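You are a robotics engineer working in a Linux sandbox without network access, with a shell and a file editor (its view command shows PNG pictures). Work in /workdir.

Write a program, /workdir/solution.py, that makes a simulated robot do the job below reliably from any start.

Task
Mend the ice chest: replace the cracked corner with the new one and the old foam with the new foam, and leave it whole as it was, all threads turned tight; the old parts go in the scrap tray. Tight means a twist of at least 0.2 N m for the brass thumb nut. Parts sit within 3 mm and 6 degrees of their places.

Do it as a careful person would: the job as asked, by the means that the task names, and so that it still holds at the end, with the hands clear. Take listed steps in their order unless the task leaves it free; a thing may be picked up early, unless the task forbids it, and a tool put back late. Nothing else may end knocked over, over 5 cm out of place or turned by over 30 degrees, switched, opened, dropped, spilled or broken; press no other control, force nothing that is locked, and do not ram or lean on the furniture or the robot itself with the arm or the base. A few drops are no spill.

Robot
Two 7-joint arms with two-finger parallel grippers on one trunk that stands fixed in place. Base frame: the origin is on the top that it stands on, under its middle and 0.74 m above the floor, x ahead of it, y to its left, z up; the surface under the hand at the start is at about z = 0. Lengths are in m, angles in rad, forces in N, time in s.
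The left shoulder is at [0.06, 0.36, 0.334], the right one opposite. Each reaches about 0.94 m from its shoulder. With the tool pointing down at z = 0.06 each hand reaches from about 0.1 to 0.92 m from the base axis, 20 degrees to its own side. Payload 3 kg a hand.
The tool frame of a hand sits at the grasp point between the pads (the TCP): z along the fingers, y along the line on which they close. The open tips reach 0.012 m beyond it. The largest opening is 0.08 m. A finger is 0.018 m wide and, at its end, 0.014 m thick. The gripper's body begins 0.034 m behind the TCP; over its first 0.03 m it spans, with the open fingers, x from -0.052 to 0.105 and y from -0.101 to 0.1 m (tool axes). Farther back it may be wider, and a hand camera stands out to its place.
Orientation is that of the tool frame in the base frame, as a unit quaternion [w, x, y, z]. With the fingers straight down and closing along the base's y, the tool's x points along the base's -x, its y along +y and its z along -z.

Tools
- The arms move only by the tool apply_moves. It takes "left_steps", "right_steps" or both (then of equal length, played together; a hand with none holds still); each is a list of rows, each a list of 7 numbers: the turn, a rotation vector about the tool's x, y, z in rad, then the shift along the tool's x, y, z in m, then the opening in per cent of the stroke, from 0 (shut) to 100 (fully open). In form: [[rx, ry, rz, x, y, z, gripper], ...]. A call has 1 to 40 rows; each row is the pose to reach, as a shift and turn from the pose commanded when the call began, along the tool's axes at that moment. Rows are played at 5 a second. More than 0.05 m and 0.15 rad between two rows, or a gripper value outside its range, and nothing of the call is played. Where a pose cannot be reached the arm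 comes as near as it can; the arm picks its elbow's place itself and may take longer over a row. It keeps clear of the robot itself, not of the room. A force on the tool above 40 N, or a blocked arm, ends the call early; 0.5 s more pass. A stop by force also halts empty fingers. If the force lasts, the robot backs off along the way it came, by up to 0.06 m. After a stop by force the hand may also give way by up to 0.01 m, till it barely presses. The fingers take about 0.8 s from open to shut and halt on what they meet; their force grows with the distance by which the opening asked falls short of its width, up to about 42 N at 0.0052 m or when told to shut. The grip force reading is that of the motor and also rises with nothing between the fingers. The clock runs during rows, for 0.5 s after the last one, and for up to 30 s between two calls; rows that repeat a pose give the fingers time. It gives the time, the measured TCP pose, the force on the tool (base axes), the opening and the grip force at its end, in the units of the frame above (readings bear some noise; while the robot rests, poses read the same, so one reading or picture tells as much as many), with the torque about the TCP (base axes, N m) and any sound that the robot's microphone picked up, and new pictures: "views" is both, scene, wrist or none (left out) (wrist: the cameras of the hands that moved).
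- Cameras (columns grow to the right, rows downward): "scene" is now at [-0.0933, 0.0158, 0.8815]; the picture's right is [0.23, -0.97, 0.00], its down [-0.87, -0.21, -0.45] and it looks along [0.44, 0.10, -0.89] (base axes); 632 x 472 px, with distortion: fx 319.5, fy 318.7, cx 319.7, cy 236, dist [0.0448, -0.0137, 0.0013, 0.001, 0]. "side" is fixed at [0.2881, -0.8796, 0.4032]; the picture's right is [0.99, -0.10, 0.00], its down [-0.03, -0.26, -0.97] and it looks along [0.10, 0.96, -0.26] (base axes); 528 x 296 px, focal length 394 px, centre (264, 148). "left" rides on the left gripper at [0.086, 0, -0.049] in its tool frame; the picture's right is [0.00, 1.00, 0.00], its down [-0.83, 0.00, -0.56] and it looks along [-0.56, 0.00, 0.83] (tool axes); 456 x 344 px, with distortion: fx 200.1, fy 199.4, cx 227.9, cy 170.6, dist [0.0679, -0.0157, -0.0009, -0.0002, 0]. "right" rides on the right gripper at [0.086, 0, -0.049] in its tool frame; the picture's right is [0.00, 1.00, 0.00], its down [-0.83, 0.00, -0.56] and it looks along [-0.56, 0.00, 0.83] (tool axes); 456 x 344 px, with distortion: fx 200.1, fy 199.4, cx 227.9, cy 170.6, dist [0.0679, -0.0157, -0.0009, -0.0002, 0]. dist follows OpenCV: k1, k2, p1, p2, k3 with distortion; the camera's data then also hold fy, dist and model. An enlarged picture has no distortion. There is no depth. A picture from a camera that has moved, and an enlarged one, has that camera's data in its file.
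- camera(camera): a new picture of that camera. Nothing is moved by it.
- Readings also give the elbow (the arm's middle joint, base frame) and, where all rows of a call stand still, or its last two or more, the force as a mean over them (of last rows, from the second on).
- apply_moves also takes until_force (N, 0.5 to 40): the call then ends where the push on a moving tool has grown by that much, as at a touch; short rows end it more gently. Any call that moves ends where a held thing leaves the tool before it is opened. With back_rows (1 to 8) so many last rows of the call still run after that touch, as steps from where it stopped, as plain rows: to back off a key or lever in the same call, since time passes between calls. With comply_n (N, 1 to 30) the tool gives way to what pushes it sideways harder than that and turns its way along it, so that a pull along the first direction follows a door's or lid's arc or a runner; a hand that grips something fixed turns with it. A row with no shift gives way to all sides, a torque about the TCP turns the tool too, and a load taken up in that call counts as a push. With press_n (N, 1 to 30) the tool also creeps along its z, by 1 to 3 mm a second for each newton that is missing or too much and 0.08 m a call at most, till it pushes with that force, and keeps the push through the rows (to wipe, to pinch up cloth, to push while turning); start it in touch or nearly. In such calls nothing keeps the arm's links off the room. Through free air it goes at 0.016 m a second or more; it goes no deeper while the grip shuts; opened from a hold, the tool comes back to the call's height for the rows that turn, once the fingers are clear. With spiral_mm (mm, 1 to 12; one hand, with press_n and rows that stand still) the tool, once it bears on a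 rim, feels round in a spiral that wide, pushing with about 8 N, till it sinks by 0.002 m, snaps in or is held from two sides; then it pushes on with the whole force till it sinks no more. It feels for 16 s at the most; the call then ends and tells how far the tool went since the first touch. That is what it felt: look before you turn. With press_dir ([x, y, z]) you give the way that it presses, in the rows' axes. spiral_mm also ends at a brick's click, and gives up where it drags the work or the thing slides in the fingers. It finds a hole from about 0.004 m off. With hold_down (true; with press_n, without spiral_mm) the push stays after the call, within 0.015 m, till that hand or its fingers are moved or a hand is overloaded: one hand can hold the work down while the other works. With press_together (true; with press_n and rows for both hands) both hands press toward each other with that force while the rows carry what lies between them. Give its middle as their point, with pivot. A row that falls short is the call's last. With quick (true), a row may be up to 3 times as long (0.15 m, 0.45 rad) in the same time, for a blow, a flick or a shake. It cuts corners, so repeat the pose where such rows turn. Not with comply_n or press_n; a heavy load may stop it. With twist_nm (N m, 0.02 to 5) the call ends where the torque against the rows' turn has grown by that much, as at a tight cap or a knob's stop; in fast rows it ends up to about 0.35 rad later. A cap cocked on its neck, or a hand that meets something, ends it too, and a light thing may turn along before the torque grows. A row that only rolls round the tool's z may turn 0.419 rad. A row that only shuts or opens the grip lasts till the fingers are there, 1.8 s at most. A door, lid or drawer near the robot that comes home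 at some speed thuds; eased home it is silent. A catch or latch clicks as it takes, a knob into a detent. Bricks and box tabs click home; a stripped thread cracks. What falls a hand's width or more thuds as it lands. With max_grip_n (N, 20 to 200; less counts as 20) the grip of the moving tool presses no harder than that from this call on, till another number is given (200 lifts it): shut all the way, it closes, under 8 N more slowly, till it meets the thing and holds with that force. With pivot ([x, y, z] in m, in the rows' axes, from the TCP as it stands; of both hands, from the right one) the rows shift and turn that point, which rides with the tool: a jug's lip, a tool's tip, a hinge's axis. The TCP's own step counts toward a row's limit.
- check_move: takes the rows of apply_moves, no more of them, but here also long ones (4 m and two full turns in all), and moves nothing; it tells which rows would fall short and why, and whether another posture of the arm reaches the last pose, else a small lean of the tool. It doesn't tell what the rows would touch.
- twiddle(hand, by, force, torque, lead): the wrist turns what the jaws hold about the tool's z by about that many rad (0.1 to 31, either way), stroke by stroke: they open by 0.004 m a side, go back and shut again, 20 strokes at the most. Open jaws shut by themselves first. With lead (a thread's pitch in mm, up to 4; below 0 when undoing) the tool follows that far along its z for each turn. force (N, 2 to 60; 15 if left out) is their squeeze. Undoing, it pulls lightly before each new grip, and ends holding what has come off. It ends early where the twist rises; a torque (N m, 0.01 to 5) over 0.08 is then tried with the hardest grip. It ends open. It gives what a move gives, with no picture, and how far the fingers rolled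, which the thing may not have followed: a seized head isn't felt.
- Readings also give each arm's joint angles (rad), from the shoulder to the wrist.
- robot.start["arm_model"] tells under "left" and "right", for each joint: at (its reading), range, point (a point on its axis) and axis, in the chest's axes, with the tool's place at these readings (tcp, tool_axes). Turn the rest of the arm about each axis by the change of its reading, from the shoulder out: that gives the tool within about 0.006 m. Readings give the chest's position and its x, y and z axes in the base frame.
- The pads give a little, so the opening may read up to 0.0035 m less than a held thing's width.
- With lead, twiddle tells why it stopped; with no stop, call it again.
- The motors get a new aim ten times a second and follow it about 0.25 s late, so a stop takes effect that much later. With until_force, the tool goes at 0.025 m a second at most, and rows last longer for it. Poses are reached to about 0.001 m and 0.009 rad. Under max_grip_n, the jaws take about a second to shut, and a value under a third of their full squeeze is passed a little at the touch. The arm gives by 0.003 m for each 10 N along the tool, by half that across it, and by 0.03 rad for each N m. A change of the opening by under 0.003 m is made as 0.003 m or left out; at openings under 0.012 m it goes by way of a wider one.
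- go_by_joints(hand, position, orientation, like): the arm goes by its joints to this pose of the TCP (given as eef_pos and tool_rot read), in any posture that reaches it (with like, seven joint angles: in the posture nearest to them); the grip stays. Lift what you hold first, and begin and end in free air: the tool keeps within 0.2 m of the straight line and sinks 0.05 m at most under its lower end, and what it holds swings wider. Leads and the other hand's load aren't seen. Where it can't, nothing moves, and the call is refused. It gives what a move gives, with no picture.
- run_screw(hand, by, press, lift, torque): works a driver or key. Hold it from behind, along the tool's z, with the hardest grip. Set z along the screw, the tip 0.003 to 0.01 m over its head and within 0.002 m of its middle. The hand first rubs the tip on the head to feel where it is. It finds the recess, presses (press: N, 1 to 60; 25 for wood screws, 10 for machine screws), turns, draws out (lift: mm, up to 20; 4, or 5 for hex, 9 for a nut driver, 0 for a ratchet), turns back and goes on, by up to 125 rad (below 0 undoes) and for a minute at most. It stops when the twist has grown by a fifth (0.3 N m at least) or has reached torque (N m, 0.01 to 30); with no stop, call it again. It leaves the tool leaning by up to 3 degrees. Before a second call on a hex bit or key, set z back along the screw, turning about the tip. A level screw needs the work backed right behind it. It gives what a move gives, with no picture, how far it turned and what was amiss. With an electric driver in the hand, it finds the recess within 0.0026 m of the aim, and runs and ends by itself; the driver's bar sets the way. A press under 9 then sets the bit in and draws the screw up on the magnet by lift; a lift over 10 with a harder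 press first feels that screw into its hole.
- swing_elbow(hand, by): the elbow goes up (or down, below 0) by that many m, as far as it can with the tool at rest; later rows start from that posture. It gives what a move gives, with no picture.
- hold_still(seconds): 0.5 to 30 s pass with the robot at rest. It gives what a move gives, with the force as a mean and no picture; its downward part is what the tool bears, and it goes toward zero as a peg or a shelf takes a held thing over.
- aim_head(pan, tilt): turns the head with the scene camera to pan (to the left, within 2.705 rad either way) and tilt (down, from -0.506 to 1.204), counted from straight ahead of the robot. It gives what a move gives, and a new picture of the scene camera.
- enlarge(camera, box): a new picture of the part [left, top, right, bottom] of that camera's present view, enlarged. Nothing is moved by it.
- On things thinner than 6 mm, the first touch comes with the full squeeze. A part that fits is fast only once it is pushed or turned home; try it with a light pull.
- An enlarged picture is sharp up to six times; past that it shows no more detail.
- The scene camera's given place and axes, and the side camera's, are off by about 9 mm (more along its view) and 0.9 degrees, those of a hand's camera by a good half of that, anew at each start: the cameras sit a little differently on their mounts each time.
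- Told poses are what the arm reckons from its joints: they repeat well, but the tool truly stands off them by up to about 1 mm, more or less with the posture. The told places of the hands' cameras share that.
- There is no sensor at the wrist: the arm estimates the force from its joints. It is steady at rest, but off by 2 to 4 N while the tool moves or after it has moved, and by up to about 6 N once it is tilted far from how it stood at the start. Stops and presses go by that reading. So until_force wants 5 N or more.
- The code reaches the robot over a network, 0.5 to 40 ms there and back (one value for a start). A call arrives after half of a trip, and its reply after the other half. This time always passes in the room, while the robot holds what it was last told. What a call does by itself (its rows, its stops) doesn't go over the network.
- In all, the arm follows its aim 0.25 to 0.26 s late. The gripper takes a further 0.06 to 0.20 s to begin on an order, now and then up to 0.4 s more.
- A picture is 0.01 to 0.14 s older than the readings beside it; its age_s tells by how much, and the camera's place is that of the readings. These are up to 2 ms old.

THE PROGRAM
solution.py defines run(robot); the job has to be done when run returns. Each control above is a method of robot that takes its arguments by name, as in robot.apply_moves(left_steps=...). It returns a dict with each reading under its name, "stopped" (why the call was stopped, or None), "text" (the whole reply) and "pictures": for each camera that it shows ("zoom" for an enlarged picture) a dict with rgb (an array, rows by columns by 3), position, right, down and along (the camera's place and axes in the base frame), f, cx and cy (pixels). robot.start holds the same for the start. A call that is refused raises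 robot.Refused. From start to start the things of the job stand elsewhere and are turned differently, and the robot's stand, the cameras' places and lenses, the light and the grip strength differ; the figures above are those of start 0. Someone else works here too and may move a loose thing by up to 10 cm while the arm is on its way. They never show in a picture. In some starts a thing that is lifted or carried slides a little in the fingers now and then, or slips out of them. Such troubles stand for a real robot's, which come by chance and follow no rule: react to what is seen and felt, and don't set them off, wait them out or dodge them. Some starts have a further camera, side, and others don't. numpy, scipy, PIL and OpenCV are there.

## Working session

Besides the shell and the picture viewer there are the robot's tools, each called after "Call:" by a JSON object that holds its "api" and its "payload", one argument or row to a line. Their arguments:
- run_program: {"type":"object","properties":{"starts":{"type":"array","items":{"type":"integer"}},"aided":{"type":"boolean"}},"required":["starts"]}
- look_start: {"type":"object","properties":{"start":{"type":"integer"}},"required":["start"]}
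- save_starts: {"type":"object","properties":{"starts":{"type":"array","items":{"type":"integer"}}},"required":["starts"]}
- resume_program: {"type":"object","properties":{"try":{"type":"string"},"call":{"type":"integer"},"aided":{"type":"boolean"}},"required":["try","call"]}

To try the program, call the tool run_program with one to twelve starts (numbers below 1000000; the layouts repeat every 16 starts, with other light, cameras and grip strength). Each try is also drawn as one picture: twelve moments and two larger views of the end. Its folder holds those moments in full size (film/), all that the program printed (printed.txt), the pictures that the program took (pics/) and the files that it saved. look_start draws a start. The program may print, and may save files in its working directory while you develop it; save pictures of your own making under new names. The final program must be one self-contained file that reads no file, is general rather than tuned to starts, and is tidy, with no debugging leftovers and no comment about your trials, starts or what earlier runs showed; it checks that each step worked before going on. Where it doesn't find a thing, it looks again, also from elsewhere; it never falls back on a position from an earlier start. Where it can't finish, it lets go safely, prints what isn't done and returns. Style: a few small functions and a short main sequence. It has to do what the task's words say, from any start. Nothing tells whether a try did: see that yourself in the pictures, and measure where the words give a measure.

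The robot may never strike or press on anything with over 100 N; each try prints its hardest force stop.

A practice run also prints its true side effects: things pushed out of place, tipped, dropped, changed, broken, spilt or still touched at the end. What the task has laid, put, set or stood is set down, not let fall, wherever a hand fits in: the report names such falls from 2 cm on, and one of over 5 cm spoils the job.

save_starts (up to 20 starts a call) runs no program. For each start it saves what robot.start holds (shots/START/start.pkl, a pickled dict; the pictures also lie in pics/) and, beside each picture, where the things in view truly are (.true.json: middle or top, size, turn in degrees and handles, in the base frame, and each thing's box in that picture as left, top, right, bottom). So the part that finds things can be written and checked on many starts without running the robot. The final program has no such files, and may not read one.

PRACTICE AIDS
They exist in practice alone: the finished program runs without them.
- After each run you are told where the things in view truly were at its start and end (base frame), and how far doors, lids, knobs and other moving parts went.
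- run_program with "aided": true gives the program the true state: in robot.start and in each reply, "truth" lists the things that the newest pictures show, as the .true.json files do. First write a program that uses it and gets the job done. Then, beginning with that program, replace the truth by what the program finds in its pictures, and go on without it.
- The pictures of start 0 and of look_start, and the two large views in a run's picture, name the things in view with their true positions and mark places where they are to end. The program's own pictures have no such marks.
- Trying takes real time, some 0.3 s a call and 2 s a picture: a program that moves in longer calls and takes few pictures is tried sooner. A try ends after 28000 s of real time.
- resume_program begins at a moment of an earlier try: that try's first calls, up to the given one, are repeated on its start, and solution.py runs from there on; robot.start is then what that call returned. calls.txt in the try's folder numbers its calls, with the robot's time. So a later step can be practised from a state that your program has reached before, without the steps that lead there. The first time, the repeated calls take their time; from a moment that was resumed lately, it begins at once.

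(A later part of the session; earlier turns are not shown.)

```bash
cd /workdir; cat src/e_job.py
```

```text
# ---------------------------------------------------------------- things

class Thing:
    """Something on the bench: how it looks, how it may lie, and its pose as last seen."""

    sure, slacks = 0.55, [FLAT]  # the credit from which a match counts, and how it is fitted

    def __init__(self, name, shape, colour):
        self.name, self.shape, self.colour = name, shape, colour
        self.rests, self.perches, self.pose = [np.eye(4)], [], None

    @property
    def middle(self):
        return carry(self.pose, self.shape.middle)


class Part(Thing):
    """A thing that is carried. Its jaws are the openings round it, on it, and asked for to hold it;
    its perches are the poses, in the chest's frame, at which the chest catches it."""

    sure, slacks = 0.66, [FLAT, ASKEW]

    def __init__(self, name, shape, colour, jaws, grips, perches, attitudes=()):
        super().__init__(name, shape, colour)
        (self.opening, self.width, self.squeeze), self.grips, self.perches = jaws, grips, perches
        self.rests = [shape.resting(attitude) for attitude in (np.eye(4), *attitudes)]


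def all_round(height, radii):
    """Grips on both pairs of a part's sides, from every direction round the line on which the pads close."""
    return [quarter @ shift(radii[0] * np.sin(a), 0, height + (radii[1] + 0.012 * abs(np.sin(a))) * np.cos(a))
            @ turn(y=a) @ DOWN for quarter in turns(4) for a in np.arange(24) * np.pi / 12]


def make_nut():
    grips = [twelfth @ shift(z=0.0145) @ DOWN for twelfth in turns(12)]
    perches = [seat @ shift(z=z) for seat in NUT_SEATS for z in (THREAD, 0)]
    return Part('thumb nut', NUT, (150, 110, 40), (0.036, 0.024, 0), grips, perches)


def make_bar():
    grips = [half @ shift(x, 0, 0.0135) @ DOWN for half in turns(2) for x in (-0.028, 0.028)]
    return Part('clamp bar', BAR, (170, 160, 150), (0.027, 0.016, 0), grips, [BAR_SEAT])


def make_foam(name, colour):
    grips = all_round(0.028, (0.013, 0.0212))
    return Part(name, FOAM, colour, (0.056, 0.033, 0.033), grips, [FOAM_SEAT], [turn(x=np.pi / 2)])


def make_corner(name, colour):
    attitudes = [turn(-0.267, -0.267), turn(x=np.pi / 2), turn(y=np.pi / 2), turn(x=np.pi)]
    part = Part(name, CORNER, colour, (0.063, 0.049, 0), all_round(0.0125, (0.017, 0.0065)), [CORNER_SEAT], attitudes)
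    part.rests.append(shift(z=0.013) @ part.rests[0])  # on a post of the stand
    return part


class Place:
    """Where a part is to go: its seats in the frame of a base, the offsets by which it gets to one of them,
    and how near it has to end, along the base's axes and in angle."""

    def __init__(self, base, seats, entry=((0, 0, 0.025),), slop=0.0025, angle=0.09):
        self.base, self.seats, self.entry, self.slop, self.angle = base, seats, entry, slop, angle

    @property
    def frame(self):
        return np.eye(4) if self.base is None else self.base.pose

    def holds(self, part):
        pose = inv(self.frame) @ part.pose
        return any((abs(carry(pose, part.shape.middle) - carry(seat, part.shape.middle)) < self.slop).all()
                   and near(pose, seat, 1, self.angle) for seat in self.seats)


# ---------------------------------------------------------------- finding

BENCH_TOP = np.array([(x, y, 0) for x in (0.0, 0.62) for y in (-0.5, 0.55)])


class Scene:
    """The robot's hands and head, and what it knows of the bench."""

    def __init__(self, robot):
        self.left, self.right, self.head = Hand(robot, 'left'), Hand(robot, 'right'), Head(robot)
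        self.hand = self.right  # the one at work
        self.chest = Thing('ice chest', CHEST, (190, 180, 165))
        self.tray, self.stand = Thing('scrap tray', TRAY, (140, 62, 50)), Thing('stand', STAND, (52, 52, 48))
        self.nuts, self.bar = [make_nut(), make_nut()], make_bar()
        self.old_corner = make_corner('cracked corner', (165, 145, 100))
        self.new_corner = make_corner('new corner', (205, 195, 180))
        self.old_foam, self.new_foam = make_foam('old foam', (110, 80, 45)), make_foam('new foam', (220, 190, 105))
        self.parts = [*self.nuts, self.bar, self.old_corner, self.old_foam, self.new_foam, self.new_corner]
        self.chest.pose = np.eye(4)
        for part, seat in zip(self.parts, [*NUT_SEATS, BAR_SEAT, CORNER_SEAT, FOAM_SEAT]):
            part.pose = seat
        self.furniture = []

    def riders(self):
        """The parts that lie on the chest or sit in it."""
        return [part for part in self.parts if part.pose is not None and part.pose[2, 3] > 0.1]

    def others(self, thing):
        """The (shape, pose) pairs of all things whose place is known, but for this one."""
        own = [thing] + self.riders() * (thing is self.chest)
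        return [(other.shape, other.pose) for other in [self.chest, self.tray, self.stand, *self.parts]
                if other not in own and other.pose is not None] + [(BODY, self.chest.pose)] * (thing is not self.chest)

    def level(self, point):
        """The height of the surface on which a part would lie under that point."""
        for shape, pose, height in ((BODY, self.chest.pose, DECK), (TRAY, self.tray.pose, 0.004)):
            if pose is not None and shape.gap(carry(inv(pose), [[point[0], point[1], 0.002]]))[0] < 0:
                return height
        return 0.0

    def model(self, thing):
        """The shape to look for; that of the chest includes its riders."""
        if thing is not self.chest:
            return thing.shape
        return joined([(CHEST, np.eye(4))] + [(part.shape, inv(thing.pose) @ part.pose) for part in self.riders()])

    def note(self, thing, pose):
        for part in self.riders() * (thing is self.chest):
            part.pose = pose @ inv(thing.pose) @ part.pose
        thing.pose = pose

    def match(self, thing, guesses, view):
        """Notes the pose near one of the guesses at which the view shows the thing, and tells whether it does."""
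        shape, best = self.model(thing), (thing.sure, None)
        twins = [pose for kind, pose in self.others(thing) if kind is shape]
        for guess, (rank, slack) in itertools.product(guesses, enumerate(thing.slacks)):
            pose = fit(shape, guess, [view], slack, 0.006)
            merit = credit(shape, pose, view, thing.colour) - 0.07 * rank
            if merit > best[0] and not any(near(pose, twin, 0.015) for twin in twins):
                best = merit, pose
        if best[1] is not None:
            self.note(thing, best[1])
        return best[1] is not None

    def confirm(self, thing, camera, pose):
        """Looks whether the thing is at about that pose."""
        region = around(carry(pose, thing.shape.middle), thing.shape.size.max() / 2 + 0.012)
        return self.match(thing, [pose], camera.look(region, self.others(thing)))

    def leads(self, thing, camera, hint):
        """Places worth a close look, with their level and radius: the hint, and where the thing's colour shows."""
        region, size = BENCH_TOP if hint is None else around(hint, 0.25), thing.shape.size
        if hint is not None:
            yield hint, hint[2], 0.11
        wide = camera.look(region, self.others(thing))
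        for ray in blobs(wide, thing.colour, np.median(size) / wide.grain(region.mean(0)))[:8]:
            level = self.level(wide.flatten(ray, DECK)) if isinstance(thing, Part) else 0.0
            place = wide.flatten(ray, level + 0.7 * size[2])
            if (abs(place - BENCH_TOP.mean(0)) < np.ptp(BENCH_TOP, axis=0) / 2 + 0.03)[:2].all():
                yield place, level, 0.02 + size.max() / 6

    def spot(self, thing, camera, hint=None):
        """Searches for the thing with a camera, from where that is."""
        if any(self.confirm(thing, camera, self.chest.pose @ perch) for perch in thing.perches):
            return True
        for place, level, radius in self.leads(thing, camera, hint):
            view = camera.look(around(place, radius + thing.shape.size.max() / 2), self.others(thing))
            rests = [shift(z=level) @ yaw @ rest for rest in thing.rests for yaw in turns(48)]
            if self.match(thing, search(self.model(thing), rests, view, place, radius)[:2], view):
                return True
        return False

    def peer(self, place):
        """Takes the working hand's camera over a place, on the side away from the chest, if it can."""
        hand = self.bring_out(self.hand)
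        poses = [hand.over(place, 0.33, roll) for roll in (0, -1.2, 1.2, -2.4, 2.4)]
        poses.sort(key=lambda pose: -np.linalg.norm((pose @ hand.mount - self.chest.pose)[:2, 3]))
        pose = next((pose for pose in poses if hand.reaches(high(hand.pose), pose)), None)
        return pose is not None and hand.travel(pose)

    def outlooks(self, last):
        """Cameras and hints for a search: round the last place, then with the head, then all over the bench."""
        places = [np.array([x, y, 0]) for x in (0.14, 0.33, 0.52) for y in (-0.3, -0.1, 0.1, 0.3, 0.48)]
        if last is not None:
            places.sort(key=lambda place: np.linalg.norm(place - last))
            yield self.hand, last
            yield from ((self.hand, place) for place in [last] + places[:3] if self.peer(place))
        self.stow(self.left, self.right)
        yield self.head, None
        yield from ((self.hand, place) for place in places if self.peer(place))

    def find(self, thing, last=None):
        """Searches for a thing; a part that was lost over the chest may have moved with it."""
        if last is not None:
            last = np.array([last[0], last[1], self.level(last) if isinstance(thing, Part) else 0])
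        if isinstance(thing, Part):
            thing.pose, before = None, self.chest.pose
            if last is not None and last[2] == DECK:
                self.sight(self.chest)
                last = carry(self.chest.pose @ inv(before), last)
        if not any(self.spot(thing, camera, hint) for camera, hint in self.outlooks(last)):
            raise Trouble(f'the {thing.name} cannot be found')

    def sight(self, thing):
        """Brings a thing's pose up to date, and tells whether the working hand saw it where it should be."""
        if self.confirm(thing, self.hand, thing.pose):
            return True
        self.find(thing, thing.middle)
        return False

    def calibrate(self, hand):
        """Finds how the hand's camera sits on its mount, and where the chest is, from views all round."""
        shape, views = self.model(self.chest), []
        for roll, ahead, aside, height in ((-1.8, 0, 0, 0.34), (-1.8, 0, 0.05, TRAVEL), (0, 0, -0.06, TRAVEL),
                                           (1.8, 0.04, 0, TRAVEL)):
            middle = (self.chest.pose @ BAR_SEAT)[:3, 3]
            pose = hand.over(carry(hand.over(middle, height, roll), (ahead, aside, 0)), height, roll)
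            if hand.reaches(high(hand.pose), pose) and hand.travel(pose):
                views.append(hand.look(around(middle, 0.07 if views else 0.12), self.others(self.chest)))
                if len(views) == 1:
                    rests = [turn(z=heading(self.chest.pose) + yaw) for yaw in (-0.06, 0, 0.06)]
                    self.note(self.chest, search(shape, rests, views[0], self.chest.pose[:3, 3], 0.11)[0])
        for reach in (0.012, 0.003) * (len(views) > 2):
            self.note(self.chest, fit(shape, self.chest.pose, views, FLAT, reach, mount=[0.005] * 3 + [0.01] * 3))
        if len(views) > 2 and np.mean([support(shape, self.chest.pose, view)[0] for view in views]) > 0.65:
            hand.correction, hand.calibrated = inv(views[0].told) @ views[0].pose, True

    def stow(self, *hands):
        for hand in hands:
            if not hand.stowed:
                hand.swing(2.4 * hand.sign)

    def bring_out(self, hand):
        """Makes this the working hand, with the other out of its way."""
        self.stow(self.left if hand is self.right else self.right)
        if hand.stowed:
            hand.swing(-0.8 * hand.sign)
        self.hand = hand
        return hand

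    def survey(self):
        """Finds everything with the head, then the chest exactly with the right hand."""
        loose = [self.tray, self.stand, self.new_foam, self.new_corner]
        for _ in range(3):
            self.find(self.chest)
            for thing in loose:
                self.spot(thing, self.head)
            rough = self.chest.pose
            self.calibrate(self.bring_out(self.right))
            if self.right.calibrated:
                break
        else:
            raise Trouble('the ice chest cannot be made out from near by')
        error, eye = shift(*(self.chest.pose - rough)[:3, 3]), camera_pose(self.head.lens)
        if not near(error, np.eye(4), 0.035):
            error = np.eye(4)
        self.head.correction = inv(eye) @ error @ eye
        for thing in loose:
            if thing.pose is not None:
                thing.pose = error @ thing.pose
        for thing in loose:
            if thing.pose is None and thing is not self.stand:
                self.find(thing)
        self.furniture = [(BENCH, np.eye(4)), (LEAFLET, shift(*self.tray.pose[:2, 3]))]


# ---------------------------------------------------------------- planning

def hand_fits(scene, hand, part, pose, grip):
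    """Whether the open hand has room round the part at that pose, and on its way in."""
    solids = scene.furniture + scene.others(part) + [(part.shape, pose)]
    return all(hand.clears(pose @ grip @ shift(z=back), part.opening, solids) for back in (0, -0.03))


def drawback(scene, part, goal):
    """What speaks against a goal for the part: a long way, a lean, and other parts that lie there."""
    crowded = any(part.shape.meets(shape, inv(goal) @ pose, 0.008)
                  for shape, pose in scene.others(part) if shape in (NUT, BAR, FOAM, CORNER))
    return np.linalg.norm((goal - part.pose)[:3, 3]) + 6 * lean(goal) + 20 * crowded


def plan(scene, hand, part, place):
    """The easiest grip and seat by which the hand gets the part to the place, or None."""
    takes = [(hand.strain(part.pose @ grip), grip) for grip in part.grips]
    takes = [take for take in takes if take[0] < np.inf and hand_fits(scene, hand, part, part.pose, take[1])]
    goals = [(drawback(scene, part, place.frame @ seat), seat) for seat in place.seats * bool(takes)]
    ways = [(strain + 1.3 * hand.strain(place.frame @ seat @ grip) + cost, grip, seat)
            for strain, grip in takes for cost, seat in goals]
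    refusals = collections.Counter()
    for cost, grip, seat in sorted(ways, key=lambda way: way[0]):
        if cost < np.inf and refusals[id(grip)] < 6 and hand_fits(scene, hand, part, place.frame @ seat, grip):
            scene.bring_out(hand)
            source, target = part.pose @ grip, place.frame @ seat @ grip
            there = [high(hand.pose), high(standoff(source)), source @ shift(z=-0.03), source, high(source)]
            if hand.reaches(*there, high(target), target):
                return grip, seat
            refusals[id(grip)] += 1 if hand.reaches(*there) else 6
    return None


def open_bench(scene, part):
    """A place on the bench where the right hand has room to grip a part anew. It may be set down there in any
    attitude that is no less upright than its present one, and settles by itself."""
    spots = np.array([(x, y, 0.0) for x in np.arange(0.15, 0.56, 0.04) for y in np.arange(-0.2, 0.3, 0.04)])
    room = [shape.gap(carry(inv(pose), spots)) - 0.04 * (shape is BODY)
            for shape, pose in scene.furniture[1:] + scene.others(part)]
    reach = np.linalg.norm(spots[:, :2] - scene.right.shoulder, axis=1)
    room = np.min(room + [reach - 0.26, 0.7 - reach, spots[:, 0] - 0.1], axis=0).clip(None, 0.08)
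    spots = sorted(spots[room > room.max() - 0.015], key=lambda spot: np.linalg.norm(spot - part.middle))
    tips = [turn(*axis * step * np.pi / 12) for axis in np.eye(3)[:2] for step in range(-11, 13)]
    rests = [part.shape.resting(tip) for tip in tips if lean(tip) < lean(part.pose) + 0.1]
    return Place(None, [shift(*spot) @ yaw @ rest for spot in spots[::len(spots) // 5 + 1]
                        for yaw in turns(8) for rest in rests])


def low_way(scene, hand, part, goal):
    """Tool poses that take the held part to the goal, each no higher than it has to be."""
    solids = [(BENCH, shift(z=0.045))] + scene.furniture[1:] + scene.others(part)
    poses, heights = [hand.pose] + hand.path([goal], 0.02, 0.11), []
    for pose in poses:
        lifts = (shift(z=lift) @ pose for lift in np.arange(0, 0.3, 0.01))
        heights.append(next((up for up in lifts if hand.clears(up, hand.width, solids, 0.012)), high(pose))[2, 3])
    return [shift(z=max(heights[max(k - 1, 0):k + 2]) - pose[2, 3]) @ pose for k, pose in enumerate(poses)] + [goal]


# ---------------------------------------------------------------- handling

def reach_round(scene, hand, part, grip):
    """Brings the open fingers round the part. Fails, with the part's pose up to date, if it lies otherwise."""
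    planned, hand.opening = part.pose, part.opening
    hand.travel(standoff(planned @ grip))
    scene.sight(part)
    if not near(part.pose, planned, 0.015, 0.15) or not hand_fits(scene, hand, part, part.pose, grip):
        return False
    target = part.pose @ grip
    if hand.travel(target @ shift(z=-0.03)) and hand.go(target, step=0.005, until_force=TOUCH):
        return True
    hand.go(hand.pose @ shift(z=-0.03))
    return False


def take(scene, hand, part, grip):
    """Grips the part, unscrews it if it is a nut on a stud, and tells whether it is held."""
    if not reach_round(scene, hand, part, grip):
        return False
    hand.jaws(part.squeeze)
    held = abs(hand.width - part.width) < 0.004
    if held and part in scene.nuts and any(on_stud(scene, seat).holds(part) for seat in NUT_SEATS):
        held = any('come off' in hand.twiddle(by=-31, force=40, lead=-1) for _ in range(6))
    if held:
        part.pose, hand.load = None, [(part.shape, inv(grip))]
    else:
        hand.let_go(part.opening)
    return held


def grip_seen(scene, hand, part, grip):
    """The grip as the hand's camera shows it, or None if the part has left the fingers."""
    hand.load = []
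    if hand.width < part.width - 0.004:
        return None
    size = part.shape.size
    view = hand.look(around(carry(hand.pose @ inv(grip), part.shape.middle), size.max() / 2 + 0.015), [])
    squash = np.diag([1, hand.width / size[1] if part.squeeze else 1, 1, 1])
    best = (part.sure, None)
    for slide, swing in itertools.product((0, 0.008), (0, -0.25, 0.25)):
        guess = hand.pose @ shift(z=slide) @ turn(y=swing) @ squash @ inv(grip)
        pose = fit(part.shape, guess, [view], IN_HAND, 0.006, hand.pose[:3, :3])
        best = max(best, (credit(part.shape, pose, view, part.colour), pose), key=lambda entry: entry[0])
        if best[0] > 0.82:
            break
    if best[1] is None:
        return None
    hand.load = [(part.shape, inv(hand.pose) @ best[1] @ grip @ inv(squash) @ inv(grip))]
    return inv(hand.load[0][1])


def lower(hand, place, seat, grip):
    """Takes the held part in to its seat, and tells whether it got there before it met anything."""
    for offset in (*place.entry, (0, 0, -0.0005)):
        if not hand.go(place.frame @ shift(*offset) @ seat @ grip, step=0.005, until_force=TOUCH):
            break
    return near(hand.pose, place.frame @ seat @ grip, 0.003)


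def put(scene, hand, part, grip, place, seat):
    """Carries the held part to a seat of the place, lets go, and notes where it then lies, wherever that is."""
    for _ in range(5):
        hover = place.frame @ shift(*place.entry[0]) @ seat @ grip
        arrived = hand.go(*low_way(scene, hand, part, hover))
        grip = grip_seen(scene, hand, part, grip)
        if grip is None:
            return scene.find(part, hand.pose[:3, 3])
        if arrived and (place.base is None or scene.sight(place.base)) and lower(hand, place, seat, grip):
            hand.let_go(part.opening)
            part.pose = place.frame @ seat
            return scene.sight(part)
    raise Trouble(f'the {part.name} cannot be set down in its place')


def move(scene, part, place):
    """Brings the part to the place, by way of the open bench if no one grip serves both ends."""
    for _ in range(12):
        if place.holds(part):
            return
        ways = ((hand, stop, plan(scene, hand, part, stop)) for hand, stop in (
            (scene.right, place), (scene.right, open_bench(scene, part)), (scene.left, open_bench(scene, part))))
        hand, stop, way = next((way for way in ways if way[2]), (None, None, None))
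        if way is None:
            raise Trouble(f'no hand gets at the {part.name}')
        if not hand.calibrated:
            scene.calibrate(hand)
        if take(scene, hand, part, way[0]):
            put(scene, hand, part, way[0], stop, way[1])
    raise Trouble(f'the {part.name} does not get to its place')


def on_stud(scene, seat):
    """The place of a nut that rests on a stud's tip or is screwed on to it."""
    seats = [seat @ shift(z=THREAD) @ yaw for yaw in turns(12)]
    return Place(scene.chest, seats, [(0, 0, 0.02), (0, 0, 0.005)], (0.004, 0.004, 0.009), 0.4)


def fasten(scene, nut, seat):
    """Sets the nut on its stud and turns it till it is tight on the bar."""
    hand, place = scene.right, on_stud(scene, seat)
    for _ in range(8):
        move(scene, nut, place)
        way = plan(scene, hand, nut, place)
        if way and reach_round(scene, hand, nut, way[0]):
            stop = hand.twiddle(by=31, force=40, lead=1, torque=0.35)
            nut.pose = shift(z=(hand.pose @ inv(way[0]) - nut.pose)[2, 3]) @ nut.pose
            hand.let_go(nut.opening)
            scene.sight(scene.chest)
            scene.sight(nut)
            if stop and near(nut.pose, scene.chest.pose @ seat, 0.002):
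                return
    raise Trouble(f'a {nut.name} does not get tight')


# ---------------------------------------------------------------- the job

def on_deck(scene, part, spots):
    """A place on the chest's upturned bottom where a part waits."""
    seats = [shift(x, y, DECK) @ yaw for x, y in spots
             for yaw in (turns(12) if part in scene.nuts else turns(4)[1::2])]
    return Place(scene.chest, seats, slop=0.01, angle=0.4)


def in_tray(scene, part):
    seats = [shift(x, 0, 0.004) @ yaw @ rest for x in (-0.05, 0.05) for yaw in turns(8) for rest in part.rests[:5]]
    return Place(scene.tray, seats, [(0, 0, 0.04)], (0.051, 0.05, 0.02), np.pi)


def in_chest(scene, seats, drop, offset):
    """A place that a part enters from above, and for the first of the way (drop) outside the chest's corner."""
    entry = [(offset, -offset, drop[0]), (offset, -offset, drop[1]), (0, 0, drop[1])]
    return Place(scene.chest, seats, entry)


def steps(scene):
    """The job: for each step its words, and the function and the arguments that do it."""
    nuts, bar = scene.nuts, scene.bar
    nut_spots = [(0.005, -0.03), (0.005, 0.03)]
    return [('take the first nut off', move, nuts[0], on_deck(scene, nuts[0], nut_spots)),
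            ('take the second nut off', move, nuts[1], on_deck(scene, nuts[1], nut_spots)),
            ('take the bar off', move, bar, on_deck(scene, bar, [(-0.045, 0)])),
            ('scrap the cracked corner', move, scene.old_corner, in_tray(scene, scene.old_corner)),
            ('scrap the old foam', move, scene.old_foam, in_tray(scene, scene.old_foam)),
            ('fit the new foam', move, scene.new_foam,
             in_chest(scene, [FOAM_SEAT @ quarter for quarter in turns(4)], (0.045, 0.013), 0.002)),
            ('fit the new corner', move, scene.new_corner, in_chest(scene, [CORNER_SEAT], (0.052, 0.023), 0.003)),
            ('put the bar back', move, bar, in_chest(scene, [BAR_SEAT @ half for half in turns(2)], (0.03, 0.02), 0)),
            ('tighten the first nut', fasten, nuts[0], NUT_SEATS[0]),
            ('tighten the second nut', fasten, nuts[1], NUT_SEATS[1])]


def withdraw(scene):
    """Sets down what the working hand may still hold, and takes it clear of the bench."""
    hand = scene.hand
    if hand.load or hand.width > 0.005 and hand.opening < hand.width - 0.002:
        hand.go(shift(z=0.013 - hand.pose[2, 3]) @ hand.pose, step=0.005, until_force=TOUCH)
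        hand.let_go(min(hand.width + 0.02, 0.08))
    scene.stow(hand)


def run(robot):
    scene = Scene(robot)
    todo = steps(scene)
    try:
        scene.survey()
        while todo:
            _, action, part, where = todo[0]
            action(scene, part, where)
            todo.pop(0)
    except (Trouble, robot.Refused) as trouble:
        print(f'Stopped: {trouble}. Not done:', '; '.join(step[0] for step in todo))
    withdraw(scene)
```

```bash
cd /workdir; cat dev/debug.py dev/resume.sh dev/lg.sh dev/tools.py /tmp/ov.py; cat dev/drops.py dev/pl.py
```

```text
# ================================================================ DEV ONLY
import pickle, time, traceback, os, base64
from PIL import Image
np.set_printoptions(precision=4, suppress=True, linewidth=200)
_log = None; _n = [0]; _t = [0.0]; _calls = [0]; _truth = {}; _step = [0]
def P(*a):
    global _log
    if _log is None: _log = open('log.txt', 'w')
    print(f'[{_t[0]:6.1f}]', *a, file=_log, flush=True)
def fmt(T):
    return 'None' if T is None else f"({T[0,3]*1000:.1f},{T[1,3]*1000:.1f},{T[2,3]*1000:.1f}) y{np.degrees(heading(T)):.1f} l{np.degrees(lean(T)):.1f}"
def _overlay(view, shape, pose, text):
    im = view.rgb.copy()
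    for u, v in view.pixels(carry(pose, shape.outline(pose, view)[0])): cv2.circle(im, (int(round(u)), int(round(v))), 0, (255, 0, 0), -1)
    cv2.putText(im, text, (4, 14), 0, 0.45, (0, 255, 255), 1); return im
_names = {id(v): k for k, v in list(globals().items()) if isinstance(v, Shape)}
_credit = credit
def credit(shape, pose, view, colour):
    c = _credit(shape, pose, view, colour); share, length = support(shape, pose, view)
    if getattr(view, 'best', -1) < c - 0.005:
        if not hasattr(view, 'best'): _n[0] += 1; view.n = _n[0]
        view.best = c; name = _names.get(id(shape), 'WHOLE'); tint = 0
        if length:
            px = sample(view.shade, view.pixels(carry(pose, 0.85 * shape.outline(pose, view)[0] + 0.15 * shape.middle))[None])
            tint = likeness(px, colour).mean()
        P(f'   v{view.n} {name} cr {c:.2f} sh {share:.2f} len {length:.3f} tint {tint:.2f} {fmt(pose)}')
        Image.fromarray(_overlay(view, shape, pose, f'v{view.n} {name} {c:.2f} t={_t[0]:.0f}')).save(f'v{view.n:03d}.jpg', quality=88)
        pickle.dump(dict(rgb=view.rgb, f=view.f, centre=view.centre, pose=view.pose, told=view.told, fit=pose, shape=name, colour=colour,
                         blockers=[(_names.get(id(s)), p) for s, p in view.blockers]), open(f'v{view.n:03d}.pkl', 'wb'))
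    return c
def _trace(owner, name, before=None, after=None):
    f = getattr(owner, name) if owner else globals()[name]
    def g(*a, **k):
        if before: P(name, before(*a, **k))
        t0 = time.process_time(); r = f(*a, **k); dt = time.process_time() - t0
        if after: P(name, '->', after(r, *a, **k), f'cpu{dt:.0f}' * (dt > 4))
        return r
    if owner: setattr(owner, name, g)
    else: globals()[name] = g
def _things(s): return [s.chest, s.tray, s.stand, *s.parts]
def _dump(s):
    st = dict(step=_step[0], poses=[t.pose for t in _things(s)], furniture=[p for _, p in s.furniture], hand=s.hand.side,
              head=(s.head.correction, {k: (v[:, :, :0] if k == 'rgb' else v) for k, v in s.head.lens.items()}),
              hands=[dict(shoulder=h.shoulder, opening=h.opening, mount=h.mount, correction=h.correction, calibrated=h.calibrated,
                          lens={k: (v[:, :, :0] if k == 'rgb' else v) for k, v in h.lens.items()}) for h in (s.left, s.right)])
    pickle.dump(st, open(f'state{_calls[0]:04d}.pkl', 'wb')); return f'@{_calls[0]}'
def _inchest(s, p): return 'None' if p.pose is None else fmt(p.pose) + (' | chest: ' + fmt(inv(s.chest.pose) @ p.pose)) * int(p.pose[2, 3] > 0.1)
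_trace(None, 'move', lambda s, p, *a: f'==== {p.name} from {_inchest(s, p)}')
_trace(None, 'fasten', None, lambda r, s, p, *a: f'==== {_inchest(s, p)}')
_trace(None, 'plan', lambda s, h, p, pl: _dump(s), lambda r, s, h, p, pl: h.side + (' none' if r is None else f' src {fmt(p.pose @ r[0] @ DOWN)} roll {h.polar(p.pose @ r[0])[3]:.1f} dst {fmt(pl.frame @ r[1] @ r[0] @ DOWN)} seat {fmt(r[1])}'))
_trace(None, 'take', None, lambda r, s, h, p, g: f'{r} width {h.width} at {fmt(h.pose @ DOWN)}')
_trace(None, 'low_way', None, lambda r, s, h, p, g: f'{len(r)} poses, top {max(x[2, 3] for x in r):.3f}')
_trace(None, 'lower', None, lambda r, h, pl, seat, g: f'{r} off {(inv(pl.frame) @ h.pose @ inv(g) - seat)[:3, 3] * 1000}')
_trace(None, 'put', None, lambda r, s, h, p, *a: f'{r} {_inchest(s, p)}')
_trace(None, 'grip_seen', None, lambda r, s, h, p, g: f'width {h.width} ' + ('GONE' if r is None else f'slid {np.round((carry(inv(r), p.shape.middle) - carry(inv(g), p.shape.middle)) * 1000, 1)} turn {np.round(np.degrees(rotvec(inv(r) @ g)), 1)}'))
_trace(Scene, 'find', lambda s, t, last=None: f'!!!! {t.name} {last}')
_trace(Scene, 'spot', None, lambda r, s, t, c, *a: f'{r} {t.name} {getattr(c, "side", "head")} {fmt(t.pose)}')
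_trace(Scene, 'calibrate', None, lambda r, s, h: f'{h.side} {h.calibrated} {h.correction[:3,3] * 1000} {np.degrees(rotvec(h.correction))} chest {fmt(s.chest.pose)}')
class _Spy:
    def __init__(self, robot): self._r = robot
    def __getattr__(self, name):
        f = getattr(self._r, name)
        if not callable(f) or name == 'Refused': return f
        def g(**k):
            _calls[0] += 1
            try: r = f(**k)
            except self._r.Refused as e: P(f'   #{_calls[0]} REFUSED', name, str(e)[:200]); raise
            _t[0] = r.get('t', _t[0]) or _t[0]
            side = k.get('hand') or ('left' if 'left_steps' in k else 'right')
            for x in r.get('truth') or []:
                key = (x['name'], *x.get('centre', ()), x.get('yaw'), x.get('tilt'))
                if key not in _truth: _truth[key] = 1; P('   truth', *key)
            odd = [l for l in r['text'].split('\n') if 'short' in l or 'sound' in l]
            if name == 'check_move':
                if 'fall short' in r['text']: P('   check', r['text'][:170])
            elif name == 'twiddle': P(f'   #{_calls[0]} twiddle {k["by"]}', r['stopped'], *[r.get(a) for a in ('fingers rolled', 'strokes')], *[r[f'{side}_{a}'] for a in ('eef_pos', 'torque', 'grip_width')], odd, {a: r[a] for a in r if not a.startswith(('left', 'right', 'chest', 'head')) and a not in ('text', 't', 'pictures', 'stopped', 'truth', 'fingers rolled', 'strokes')})
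            elif r.get('stopped') or odd:
                P(f'   #{_calls[0]}', name, 'STOP ' + r['stopped'] if r.get('stopped') else '', r.get(side + '_eef_pos'), r.get(side + '_wrist_force'), odd)
            return r
        return g
_steps = steps
def steps(scene):
    def numbered(k, f):
        def g(*a):
            _step[0] = k; return f(*a)
        return g
    return [(w, numbered(k, f), *a) for k, (w, f, *a) in enumerate(_steps(scene))][_state()['step'] if 'STATE' in globals() else 0:]
def _state(): return pickle.loads(base64.b64decode(STATE))
def _resume(robot):
    st = _state(); _calls[0] = FIRST_CALL
    def hand_init(self, robot, side):
        self.robot, self.side, self.sign, self.load = robot, side, 1 if side == 'left' else -1, []
        self.__dict__.update(st['hands'][side == 'right']); self.read(reading)
    def head_init(self, robot): self.robot = robot; self.correction, self.lens = st['head']
    def survey(s):
        for t, p in zip(_things(s), st['poses']): t.pose = p
        s.furniture = list(zip((BENCH, LEAFLET), st['furniture'])); s.hand = getattr(s, st['hand'])
    reading = robot.start if 'left_eef_pos' in robot.start else robot.hold_still(seconds=0.5)
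    Hand.__init__, Head.__init__, Scene.survey = hand_init, head_init, survey
_run = run
def run(robot):
    robot = _Spy(robot)
    try:
        if 'STATE' in globals(): _resume(robot)
        (globals().get('dev_run') or _run)(robot)
    except Exception: P(traceback.format_exc()); print(traceback.format_exc()[-400:])
    P('END')
#!/bin/bash
# resume.sh RUN CALL [extra]: build solution.py that starts from the state saved at that call
cd /workdir
printf "STATE = '%s'\nFIRST_CALL = %d\n" "$(base64 -w0 runs/$1/state$(printf %04d $2).pkl)" $2 > /tmp/state.py
dev/mk.sh /tmp/state.py $3
#!/bin/bash
# lg.sh RUN_START [from-time] [to-time]: the log without the routine lines (V=1 keeps the views, T=1 the truth)
awk -v a=${2:-0} -v b=${3:-1e9} '{if(/^\[/) t=substr($0,2,6)+0; if(t>=a&&t<=b) print}' /workdir/runs/$1/log.txt | grep -v -E "^.{8} plan @" | ( [ -n "$V" ] && cat || grep -v -E '^.{8} +v[0-9]+ ' ) | ( [ -n "$T" ] && cat || grep -v -E '^.{8} +truth ' ) | sed -E "s/stopped in row/row/; s/; the commanded pose[^[]*/ /; s/right_//g; s/ \(right hand\)//; s/the force on the tool changed by as much as was asked/FORCE/; s/'//g; s/ \[\]//; s/ \{\}//; s/  +/ /g" | cut -c1-${W:-170}
import pickle, json, glob, numpy as np, cv2, time
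from PIL import Image
np.set_printoptions(precision=4, suppress=True, linewidth=200)
def load(f): return pickle.load(open(f,'rb'))
def loadpic(base):
    p=json.load(open(base+'.json')); p={k:(np.array(v) if isinstance(v,list) else v) for k,v in p.items()}
    p['rgb']=np.array(Image.open(base+'.png').convert('RGB')); return p
def overlay(view, items, scale=1.5, text=''):
    im=cv2.resize(view.rgb,None,fx=scale,fy=scale,interpolation=cv2.INTER_CUBIC)
    for k,(shape,pose) in enumerate(items):
        pts=shape.outline(pose,view)[0]
        for u,v in (view.pixels(pts@pose[:3,:3].T+pose[:3,3])+0.5)*scale-0.5:
            cv2.circle(im,(int(round(u)),int(round(v))),1 if scale>1.2 else 0,[(255,0,0),(0,0,255),(0,255,0)][k%3],-1)
    if text: cv2.putText(im,text,(4,16),0,0.5,(0,255,255),1)
    return im
def sheet(ims, cols, out='/tmp/a.png', scale=1):
    h=max(i.shape[0] for i in ims); w=max(i.shape[1] for i in ims); rows=(len(ims)+cols-1)//cols
    W=np.zeros((h*rows,w*cols,3),np.uint8)
    for j,i in enumerate(ims): W[(j//cols)*h:(j//cols)*h+i.shape[0],(j%cols)*w:(j%cols)*w+i.shape[1]]=i
    if scale!=1: W=cv2.resize(W,None,fx=scale,fy=scale,interpolation=cv2.INTER_AREA)
    Image.fromarray(W).save(out)
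def fmt(T):
    return f"{T[:3,3]} yaw={np.degrees(np.arctan2(T[1,0]-T[0,1],T[0,0]+T[1,1])):.2f} tilt={np.degrees(np.arccos(np.clip(T[2,2],-1,1))):.1f}"
import sys; sys.path.insert(0,'/workdir/dev')
from tools import *
from core import *
import core
def getview(f):
    d=load(f); v=View.__new__(View); v.rgb,v.f,v.centre,v.pose,v.told=d['rgb'],d['f'],d['centre'],d['pose'],d['told']
    v.blockers=[(getattr(core,n),p) for n,p in d['blockers'] if n]
    v.shade=np.log(cv2.GaussianBlur(v.rgb.astype(np.float32),(0,0),0.8)+25); return v,d
if __name__=='__main__':
    ims=[]
    for f in sys.argv[2:]:
        v,d=getview(f'/workdir/runs/{f}.pkl'); sh=getattr(core,d['shape'],CHEST)
        ims.append(overlay(v,[(sh,d['fit'])],1.0 if len(sys.argv)>6 else 1.4,f))
    sheet(ims,int(sys.argv[1]))
from pl import *
rng=np.random.default_rng(int(sys.argv[1])); res=[]
for n in range(int(sys.argv[2])):
    L=int(rng.integers(16)); sc=setup(L); st=steps(sc); k=[0,3,4,5,6,5,6,7][n%8]
    for w,f,part,place in st[:k]: part.pose=place.frame@place.seats[-1 if w.endswith(('second nut off','old foam')) and 0 else 0]
    if k>1: sc.nuts[1].pose=sc.chest.pose@shift(0.005,0.03,DECK)
    if k>4: sc.old_foam.pose=sc.tray.pose@shift(0.05,0,0.004)
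    w,f,part,place=st[k]; a=part.pose[:2,3]; b=(place.frame@place.seats[0])[:2,3]
    while True:
        xy=a+(b-a)*rng.random()+rng.normal(0,0.07,2); rests=part.rests[1:5] if part.shape is CORNER else part.rests
        r=int(rng.integers(len(rests))); lv=sc.level(xy); pose=shift(*xy,lv)@turn(z=rng.random()*6.3)@rests[r]
        if xy[0]>0.06 and not any(part.shape.meets(s,inv(shift(z=.001)@pose)@p,0) for s,p in sc.others(part)+sc.furniture) and (lv<0.1 or CHEST.gap(carry(inv(sc.chest.pose),[[*xy,.14]]))[0]<-0.011): break
    part.pose=pose; t=time.time(); gap=BODY.gap(carry(inv(sc.chest.pose),[[*xy,.05]]))[0]
    print(f'L{L} step{k} rest{r} ({xy[0]:.2f},{xy[1]:.2f},{lv:.3f}) gap {gap:.3f}',mv(sc,part,place),f'{time.time()-t:.0f}s',flush=True)
import sys; sys.path.insert(0,'/workdir/dev')
from tools import *
from core import *
import core
class Fake:
    Refused=KeyError
    def __init__(s,st): s.start=st
    def aim_head(s,**k): return s.start
Hand.reaches=lambda *a: True
Scene.bring_out=lambda s,h: h
def setup(L):
    st=load(f'/workdir/shots/{L}/start.pkl'); sc=Scene(Fake(st))
    tr=json.load(open(glob.glob(f'/workdir/shots/{L}/pics/*scene.true.json')[0])); d={t['name']:t for t in tr['things']}
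    T=lambda n: shift(*d[n]['centre'][:2])@turn(z=np.radians(d[n]['yaw']))
    sc.note(sc.chest,T('ice chest')@shift(y=0.0035)); sc.tray.pose=T('scrap tray'); sc.new_foam.pose=T('new foam')
    sc.new_corner.pose=T('new corner')@sc.new_corner.rests[5 if d['new corner']['centre'][2]>0.03 else 1]
    sy=sc.new_corner.pose[1,3]-0.045 if d['new corner']['centre'][2]>0.03 else {0:-0.12,1:-0.235,4:-0.135,7:-0.2,8:-0.235,10:-0.105,12:-0.135,13:-0.235,14:-0.235,15:-0.24}[L]
    sc.stand.pose=shift(sc.new_corner.pose[0,3] if d['new corner']['centre'][2]>0.03 else 0.33,sy)@turn(z=-np.pi/2)
    sc.furniture=[(BENCH,np.eye(4)),(LEAFLET,shift(*sc.tray.pose[:2,3]))]; sc.right.roll=sc.left.roll=0
    return sc
def topple(part,goal):
    up=goal[2,:3]; rests=part.rests[1:5] if part.shape is CORNER else part.rests
    ups=[r[2,:3] for r in rests]
    if part.shape is FOAM: ups=[np.array(u,float) for u in ((0,0,1),(0,0,-1),(1,0,0),(-1,0,0),(0,1,0),(0,-1,0))]
    u=max(ups,key=lambda u:u@up-(0.15 if part.shape is FOAM and u[2] else 0)); w=goal[:3,:3]@u; ax=np.cross(w,[0,0,1]); a=np.arctan2(np.linalg.norm(ax),w[2])
    R=turn(*(ax/(np.linalg.norm(ax)+1e-9)*a))@goal; R[:3,3]=0; m=carry(goal,part.shape.middle)
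    return shift(m[0],m[1])@part.shape.resting(R)
def mv(sc,part,place,low=False):
    o=f' |{part.name[-4:]}'
    for k in range(6):
        for h,stop in ((sc.right,place),(sc.right,open_bench(sc,part)),(sc.left,open_bench(sc,part))):
            way=plan(sc,h,part,stop)
            if way: break
        else: return o+' FAIL'
        g,seat=way; goal=stop.frame@seat
        o+=f' {h.side[0].upper()}{np.degrees(lean(part.pose@g@DOWN)):.0f}/{np.degrees(lean(goal@g@DOWN)):.0f}'+('' if stop is place else f'>({goal[0,3]:.2f},{goal[1,3]:.2f},{np.degrees(lean(goal)):.0f})')
        if low:
            h.pose,h.width,h.load=part.pose@g,part.width,[(part.shape,inv(g))]; part.pose=None; t=time.time()
            w=low_way(sc,h,part,stop.frame@shift(*stop.entry[0])@seat@g); o+=f' top{max(p[2,3] for p in w):.2f},{time.time()-t:.0f}s'; h.load=[]
        part.pose=goal if stop is place else topple(part,goal)
        if stop is place: return o
    return o+' LOOP'
if __name__=='__main__':
  for L in map(int,sys.argv[1:]):
    sc=setup(L); o=f'{L:2d}'; t0=time.time()
    for w,f,part,place in steps(sc): o+=mv(sc,part,place if f is move else on_stud(sc,place),L<2)
    print(o,f'{time.time()-t0:.0f}s',flush=True)
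```

```bash
cd /workdir; ls runs/011_start160 | head -80; ls runs/011_start160/pics | head; ls shots shots/0 shots/0/pics
```

```text
calls.txt
film
film.png
log.txt
pics
printed.txt
solution.py
state0040.pkl
state0060.pkl
state0159.pkl
state0211.pkl
v001.jpg
v001.pkl
v002.jpg
v002.pkl
v003.jpg
v003.pkl
v004.jpg
v004.pkl
v005.jpg
v005.pkl
v006.jpg
v006.pkl
v007.jpg
v007.pkl
v008.jpg
v008.pkl
v009.jpg
v009.pkl
v010.jpg
v010.pkl
v011.jpg
v011.pkl
v012.jpg
v012.pkl
v013.jpg
v013.pkl
v014.jpg
v014.pkl
v015.jpg
v015.pkl
v016.jpg
v016.pkl
v017.jpg
v017.pkl
v018.jpg
v018.pkl
v019.jpg
v019.pkl
v020.jpg
v020.pkl
v021.jpg
v021.pkl
v022.jpg
v022.pkl
v023.jpg
v023.pkl
v024.jpg
v024.pkl
v025.jpg
v025.pkl
v026.jpg
v026.pkl
v027.jpg
v027.pkl
v028.jpg
v028.pkl
v029.jpg
v029.pkl
v030.jpg
v030.pkl
v031.jpg
v031.pkl
v032.jpg
v032.pkl
v033.jpg
v033.pkl
v034.jpg
v034.pkl
v035.jpg
000_left.json
000_left.png
000_right.json
000_right.png
000_scene.json
000_scene.png
000_side.json
000_side.png
001_scene.json
001_scene.png
shots:
0
1
10
100
101
102
103
104
105
106
107
108
109
11
110
111
112
113
114
115
116
117
118
119
12
13
14
15
2
3
4
5
6
7
8
9

shots/0:
pics
start.pkl

shots/0/pics:
000_left.json
000_left.png
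000_left.true.json
000_right.json
000_right.png
000_right.true.json
000_scene.json
000_scene.png
000_scene.true.json
000_side.json
000_side.png
000_side.true.json
```

```bash
cd /workdir; V=1 T=1 W=200 dev/lg.sh 011_start160 0 330 | head -120
```

```text
[ 1.2] truth ice chest 0.406 0.22 0.089 -95.0 0
[ 1.2] truth new corner 0.127 -0.001 0.016 -6.0 22
[ 1.2] truth new foam 0.22 0.151 0.028 -117.0 0
[ 1.2] truth clamp bar 0.373 0.148 0.16 -50.0 0
[ 1.2] truth brass thumb nut 0.344 0.182 0.17 -95.0 0
[ 1.2] truth brass thumb nut 0.401 0.114 0.17 -95.0 0
[ 1.2] truth cracked corner 0.35 0.128 0.152 -95.0 0
[ 1.2] truth corner scrap -86.0 None
[ 1.2] truth chest leaflet 0.642 -0.175 0.133 -88.0 0
[ 1.2] truth scrap tray 0.45 -0.116 0.015 -86.0 0
[ 1.2] find !!!! ice chest None
[ 15.3] truth short foam block 0.475 -0.515 0.015 0.0 0
[ 15.3] truth lid leaflet 0.642 -0.66 0.133 -90.0 0
[ 19.9] v1 WHOLE cr 0.80 sh 0.80 len 1.751 tint 0.64 (410.0,224.5,0.0) y-96.0 l0.0
[ 19.9] spot -> True ice chest head (410.0,224.5,0.0) y-96.0 l0.0 
[ 19.9] v2 TRAY cr 0.66 sh 0.66 len 1.448 tint 0.47 (439.5,-106.2,0.0) y-88.1 l0.0
[ 19.9] spot -> True scrap tray head (439.5,-106.2,0.0) y-88.1 l0.0 
[ 19.9] v3 STAND cr 0.47 sh 0.47 len 0.555 tint 0.59 (324.5,-110.1,0.0) y-91.4 l0.0
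[ 19.9] v4 STAND cr 0.74 sh 0.74 len 0.868 tint 0.71 (324.0,-125.8,0.0) y-91.4 l0.0
[ 19.9] spot -> True stand head (324.0,-125.8,0.0) y-91.4 l0.0 
[ 19.9] v5 FOAM cr 0.00 sh 0.00 len 0.000 tint 0.00 (333.3,121.4,116.0) y-96.0 l0.0
[ 19.9] v6 FOAM cr 0.83 sh 0.83 len 0.202 tint 0.45 (220.1,160.7,0.0) y-118.0 l0.0
[ 19.9] v6 FOAM cr 0.99 sh 0.99 len 0.242 tint 0.46 (221.7,162.2,-5.3) y-118.1 l1.3
[ 19.9] spot -> True new foam head (221.7,162.2,-5.3) y-118.1 l1.3 
[ 19.9] v7 CORNER cr 0.83 sh 0.83 len 0.153 tint 0.13 (334.0,120.9,152.0) y-96.8 l0.0
[ 19.9] v7 CORNER cr 0.94 sh 0.94 len 0.198 tint 0.23 (334.4,120.5,152.0) y-95.7 l3.5
[ 19.9] v8 CORNER cr 0.89 sh 0.89 len 0.366 tint 0.83 (135.0,-4.7,24.2) y-9.6 l21.6
[ 19.9] v8 CORNER cr 0.92 sh 0.92 len 0.379 tint 0.83 (134.2,-4.7,27.0) y-9.3 l20.9
[ 19.9] spot -> True new corner head (135.0,-4.7,24.2) y-9.6 l21.6 
[ 55.5] calibrate -> right True [ 2.6467 -0.6146 -7.8497] [-0.0996 -0.3049 1.2285] chest (412.7,215.8,0.0) y-96.0 l0.0 
[ 55.5] move ==== thumb nut from (347.3,178.5,164.0) y-96.0 l0.0 | chest: (43.9,-61.1,164.0) y0.0 l0.0
[ 55.5] plan -> right src (347.3,178.5,178.5) y114.0 l0.0 roll 0.1 dst (382.3,214.0,166.5) y114.0 l0.0 seat (5.0,-30.0,152.0) y0.0 l0.0 
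[ 61.6] v9 NUT cr 0.49 sh 0.49 len 0.077 tint 0.27 (349.2,179.1,164.0) y-96.1 l0.0
[ 61.6] v9 NUT cr 0.61 sh 0.61 len 0.080 tint 0.30 (346.1,184.3,156.6) y-95.0 l6.1
[ 61.6] find !!!! thumb nut [0.3473 0.1785 0.17 ]
[ 61.6] v10 WHOLE cr 0.86 sh 0.86 len 1.361 tint 0.65 (412.4,222.7,0.0) y-96.1 l0.0
[ 61.6] v11 NUT cr 0.75 sh 0.75 len 0.118 tint 0.45 (348.4,181.8,170.0) y-91.4 l0.0
[ 61.6] v11 NUT cr 0.93 sh 0.93 len 0.147 tint 0.45 (347.1,185.0,165.2) y-97.5 l0.8
[ 61.6] spot -> True thumb nut right (347.1,185.0,165.2) y-97.5 l0.8 
[ 66.3] truth ice chest 0.408 0.222 0.089 -95.0 0
[ 66.3] truth clamp bar 0.375 0.149 0.16 -50.0 0
[ 66.3] truth brass thumb nut 0.347 0.183 0.17 -95.0 0
[ 66.3] truth brass thumb nut 0.403 0.116 0.17 -95.0 0
[ 66.3] truth cracked corner 0.352 0.13 0.152 -95.0 0
[ 138.7] truth ice chest 0.407 0.221 0.089 -95.0 0
[ 138.7] truth clamp bar 0.374 0.149 0.16 -50.0 0
[ 138.7] truth brass thumb nut 0.346 0.182 0.172 79.0 0
[ 138.7] truth brass thumb nut 0.403 0.115 0.17 -95.0 0
[ 138.7] truth cracked corner 0.351 0.129 0.152 -95.0 0
[ 138.7] #49 twiddle -31 None -15.551 7 [0.3457, 0.1824, 0.182] [0.18, -0.04, -0.18] 0.0378
[ 213.0] truth clamp bar 0.375 0.148 0.16 -50.0 0
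[ 213.0] truth brass thumb nut 0.346 0.182 0.175 -93.0 0
[ 213.0] truth cracked corner 0.352 0.129 0.152 -95.0 0
[ 213.0] #50 twiddle -31 None -15.708 6 [0.3463, 0.1817, 0.185] [0.11, 0.2, 0.03] 0.0374
[ 257.7] truth brass thumb nut 0.346 0.182 0.181 88.0 2
[ 257.7] truth cracked corner 0.351 0.128 0.152 -95.0 0
[ 257.7] #51 twiddle -31 it has come off its thread and is still held -9.425 4 [0.3455, 0.1818, 0.1917] [0.12, 0.26, -0.28] 0.0234
[ 257.7] take -> True width 0.0234 at (345.5,181.8,191.7) y-76.4 l0.6 
[ 257.7] low_way -> 30 poses, top 0.202 
[ 262.3] truth brass thumb nut 0.37 0.208 0.191 -27.0 1
[ 265.0] truth brass thumb nut 0.382 0.22 0.182 -82.0 1
[ 265.0] v12 NUT cr 0.49 sh 0.49 len 0.064 tint 0.20 (384.1,220.4,178.4) y-96.3 l3.8
[ 265.0] v12 NUT cr 0.86 sh 0.86 len 0.107 tint 0.24 (383.6,225.4,175.5) y-96.3 l0.9
[ 265.0] grip_seen -> width 0.0234 slid [-4.2 -3.1 2.2] turn [-0.7 0.3 0. ] 
[ 265.0] v13 WHOLE cr 0.84 sh 0.84 len 0.944 tint 0.66 (413.0,224.4,0.0) y-95.9 l0.0
[ 266.4] truth brass thumb nut 0.38 0.218 0.183 -82.0 1
[ 268.3] truth brass thumb nut 0.382 0.218 0.158 -81.0 0
[ 268.3] lower -> True off [-0.2385 0.3884 -0.1208] 
[ 270.5] v14 NUT cr 0.95 sh 0.95 len 0.150 tint 0.38 (383.8,222.3,152.0) y-97.3 l0.0
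[ 270.5] put -> True (383.8,222.3,152.0) y-97.3 l0.0 | chest: (5.1,-28.9,152.0) y-1.4 l0.0 
[ 270.5] move ==== thumb nut from (403.2,118.7,164.0) y-95.9 l0.0 | chest: (106.1,1.1,164.0) y0.0 l0.0
[ 270.5] plan -> right src (403.2,118.7,178.5) y114.1 l0.0 roll 0.3 dst (442.3,216.3,166.5) y114.1 l0.0 seat (5.0,30.0,152.0) y0.0 l0.0 
[ 272.4] v15 NUT cr 0.95 sh 0.95 len 0.151 tint 0.49 (405.4,119.1,164.0) y-96.7 l0.0
[ 272.4] v15 NUT cr 0.96 sh 0.96 len 0.148 tint 0.50 (405.5,119.2,163.8) y-96.7 l0.9
[ 276.5] truth ice chest 0.409 0.222 0.089 -94.0 0
[ 276.5] truth clamp bar 0.378 0.149 0.16 -49.0 0
[ 276.5] truth brass thumb nut 0.384 0.219 0.158 -81.0 0
[ 276.5] truth brass thumb nut 0.406 0.116 0.17 -94.0 0
[ 276.5] truth cracked corner 0.355 0.129 0.152 -94.0 0
```

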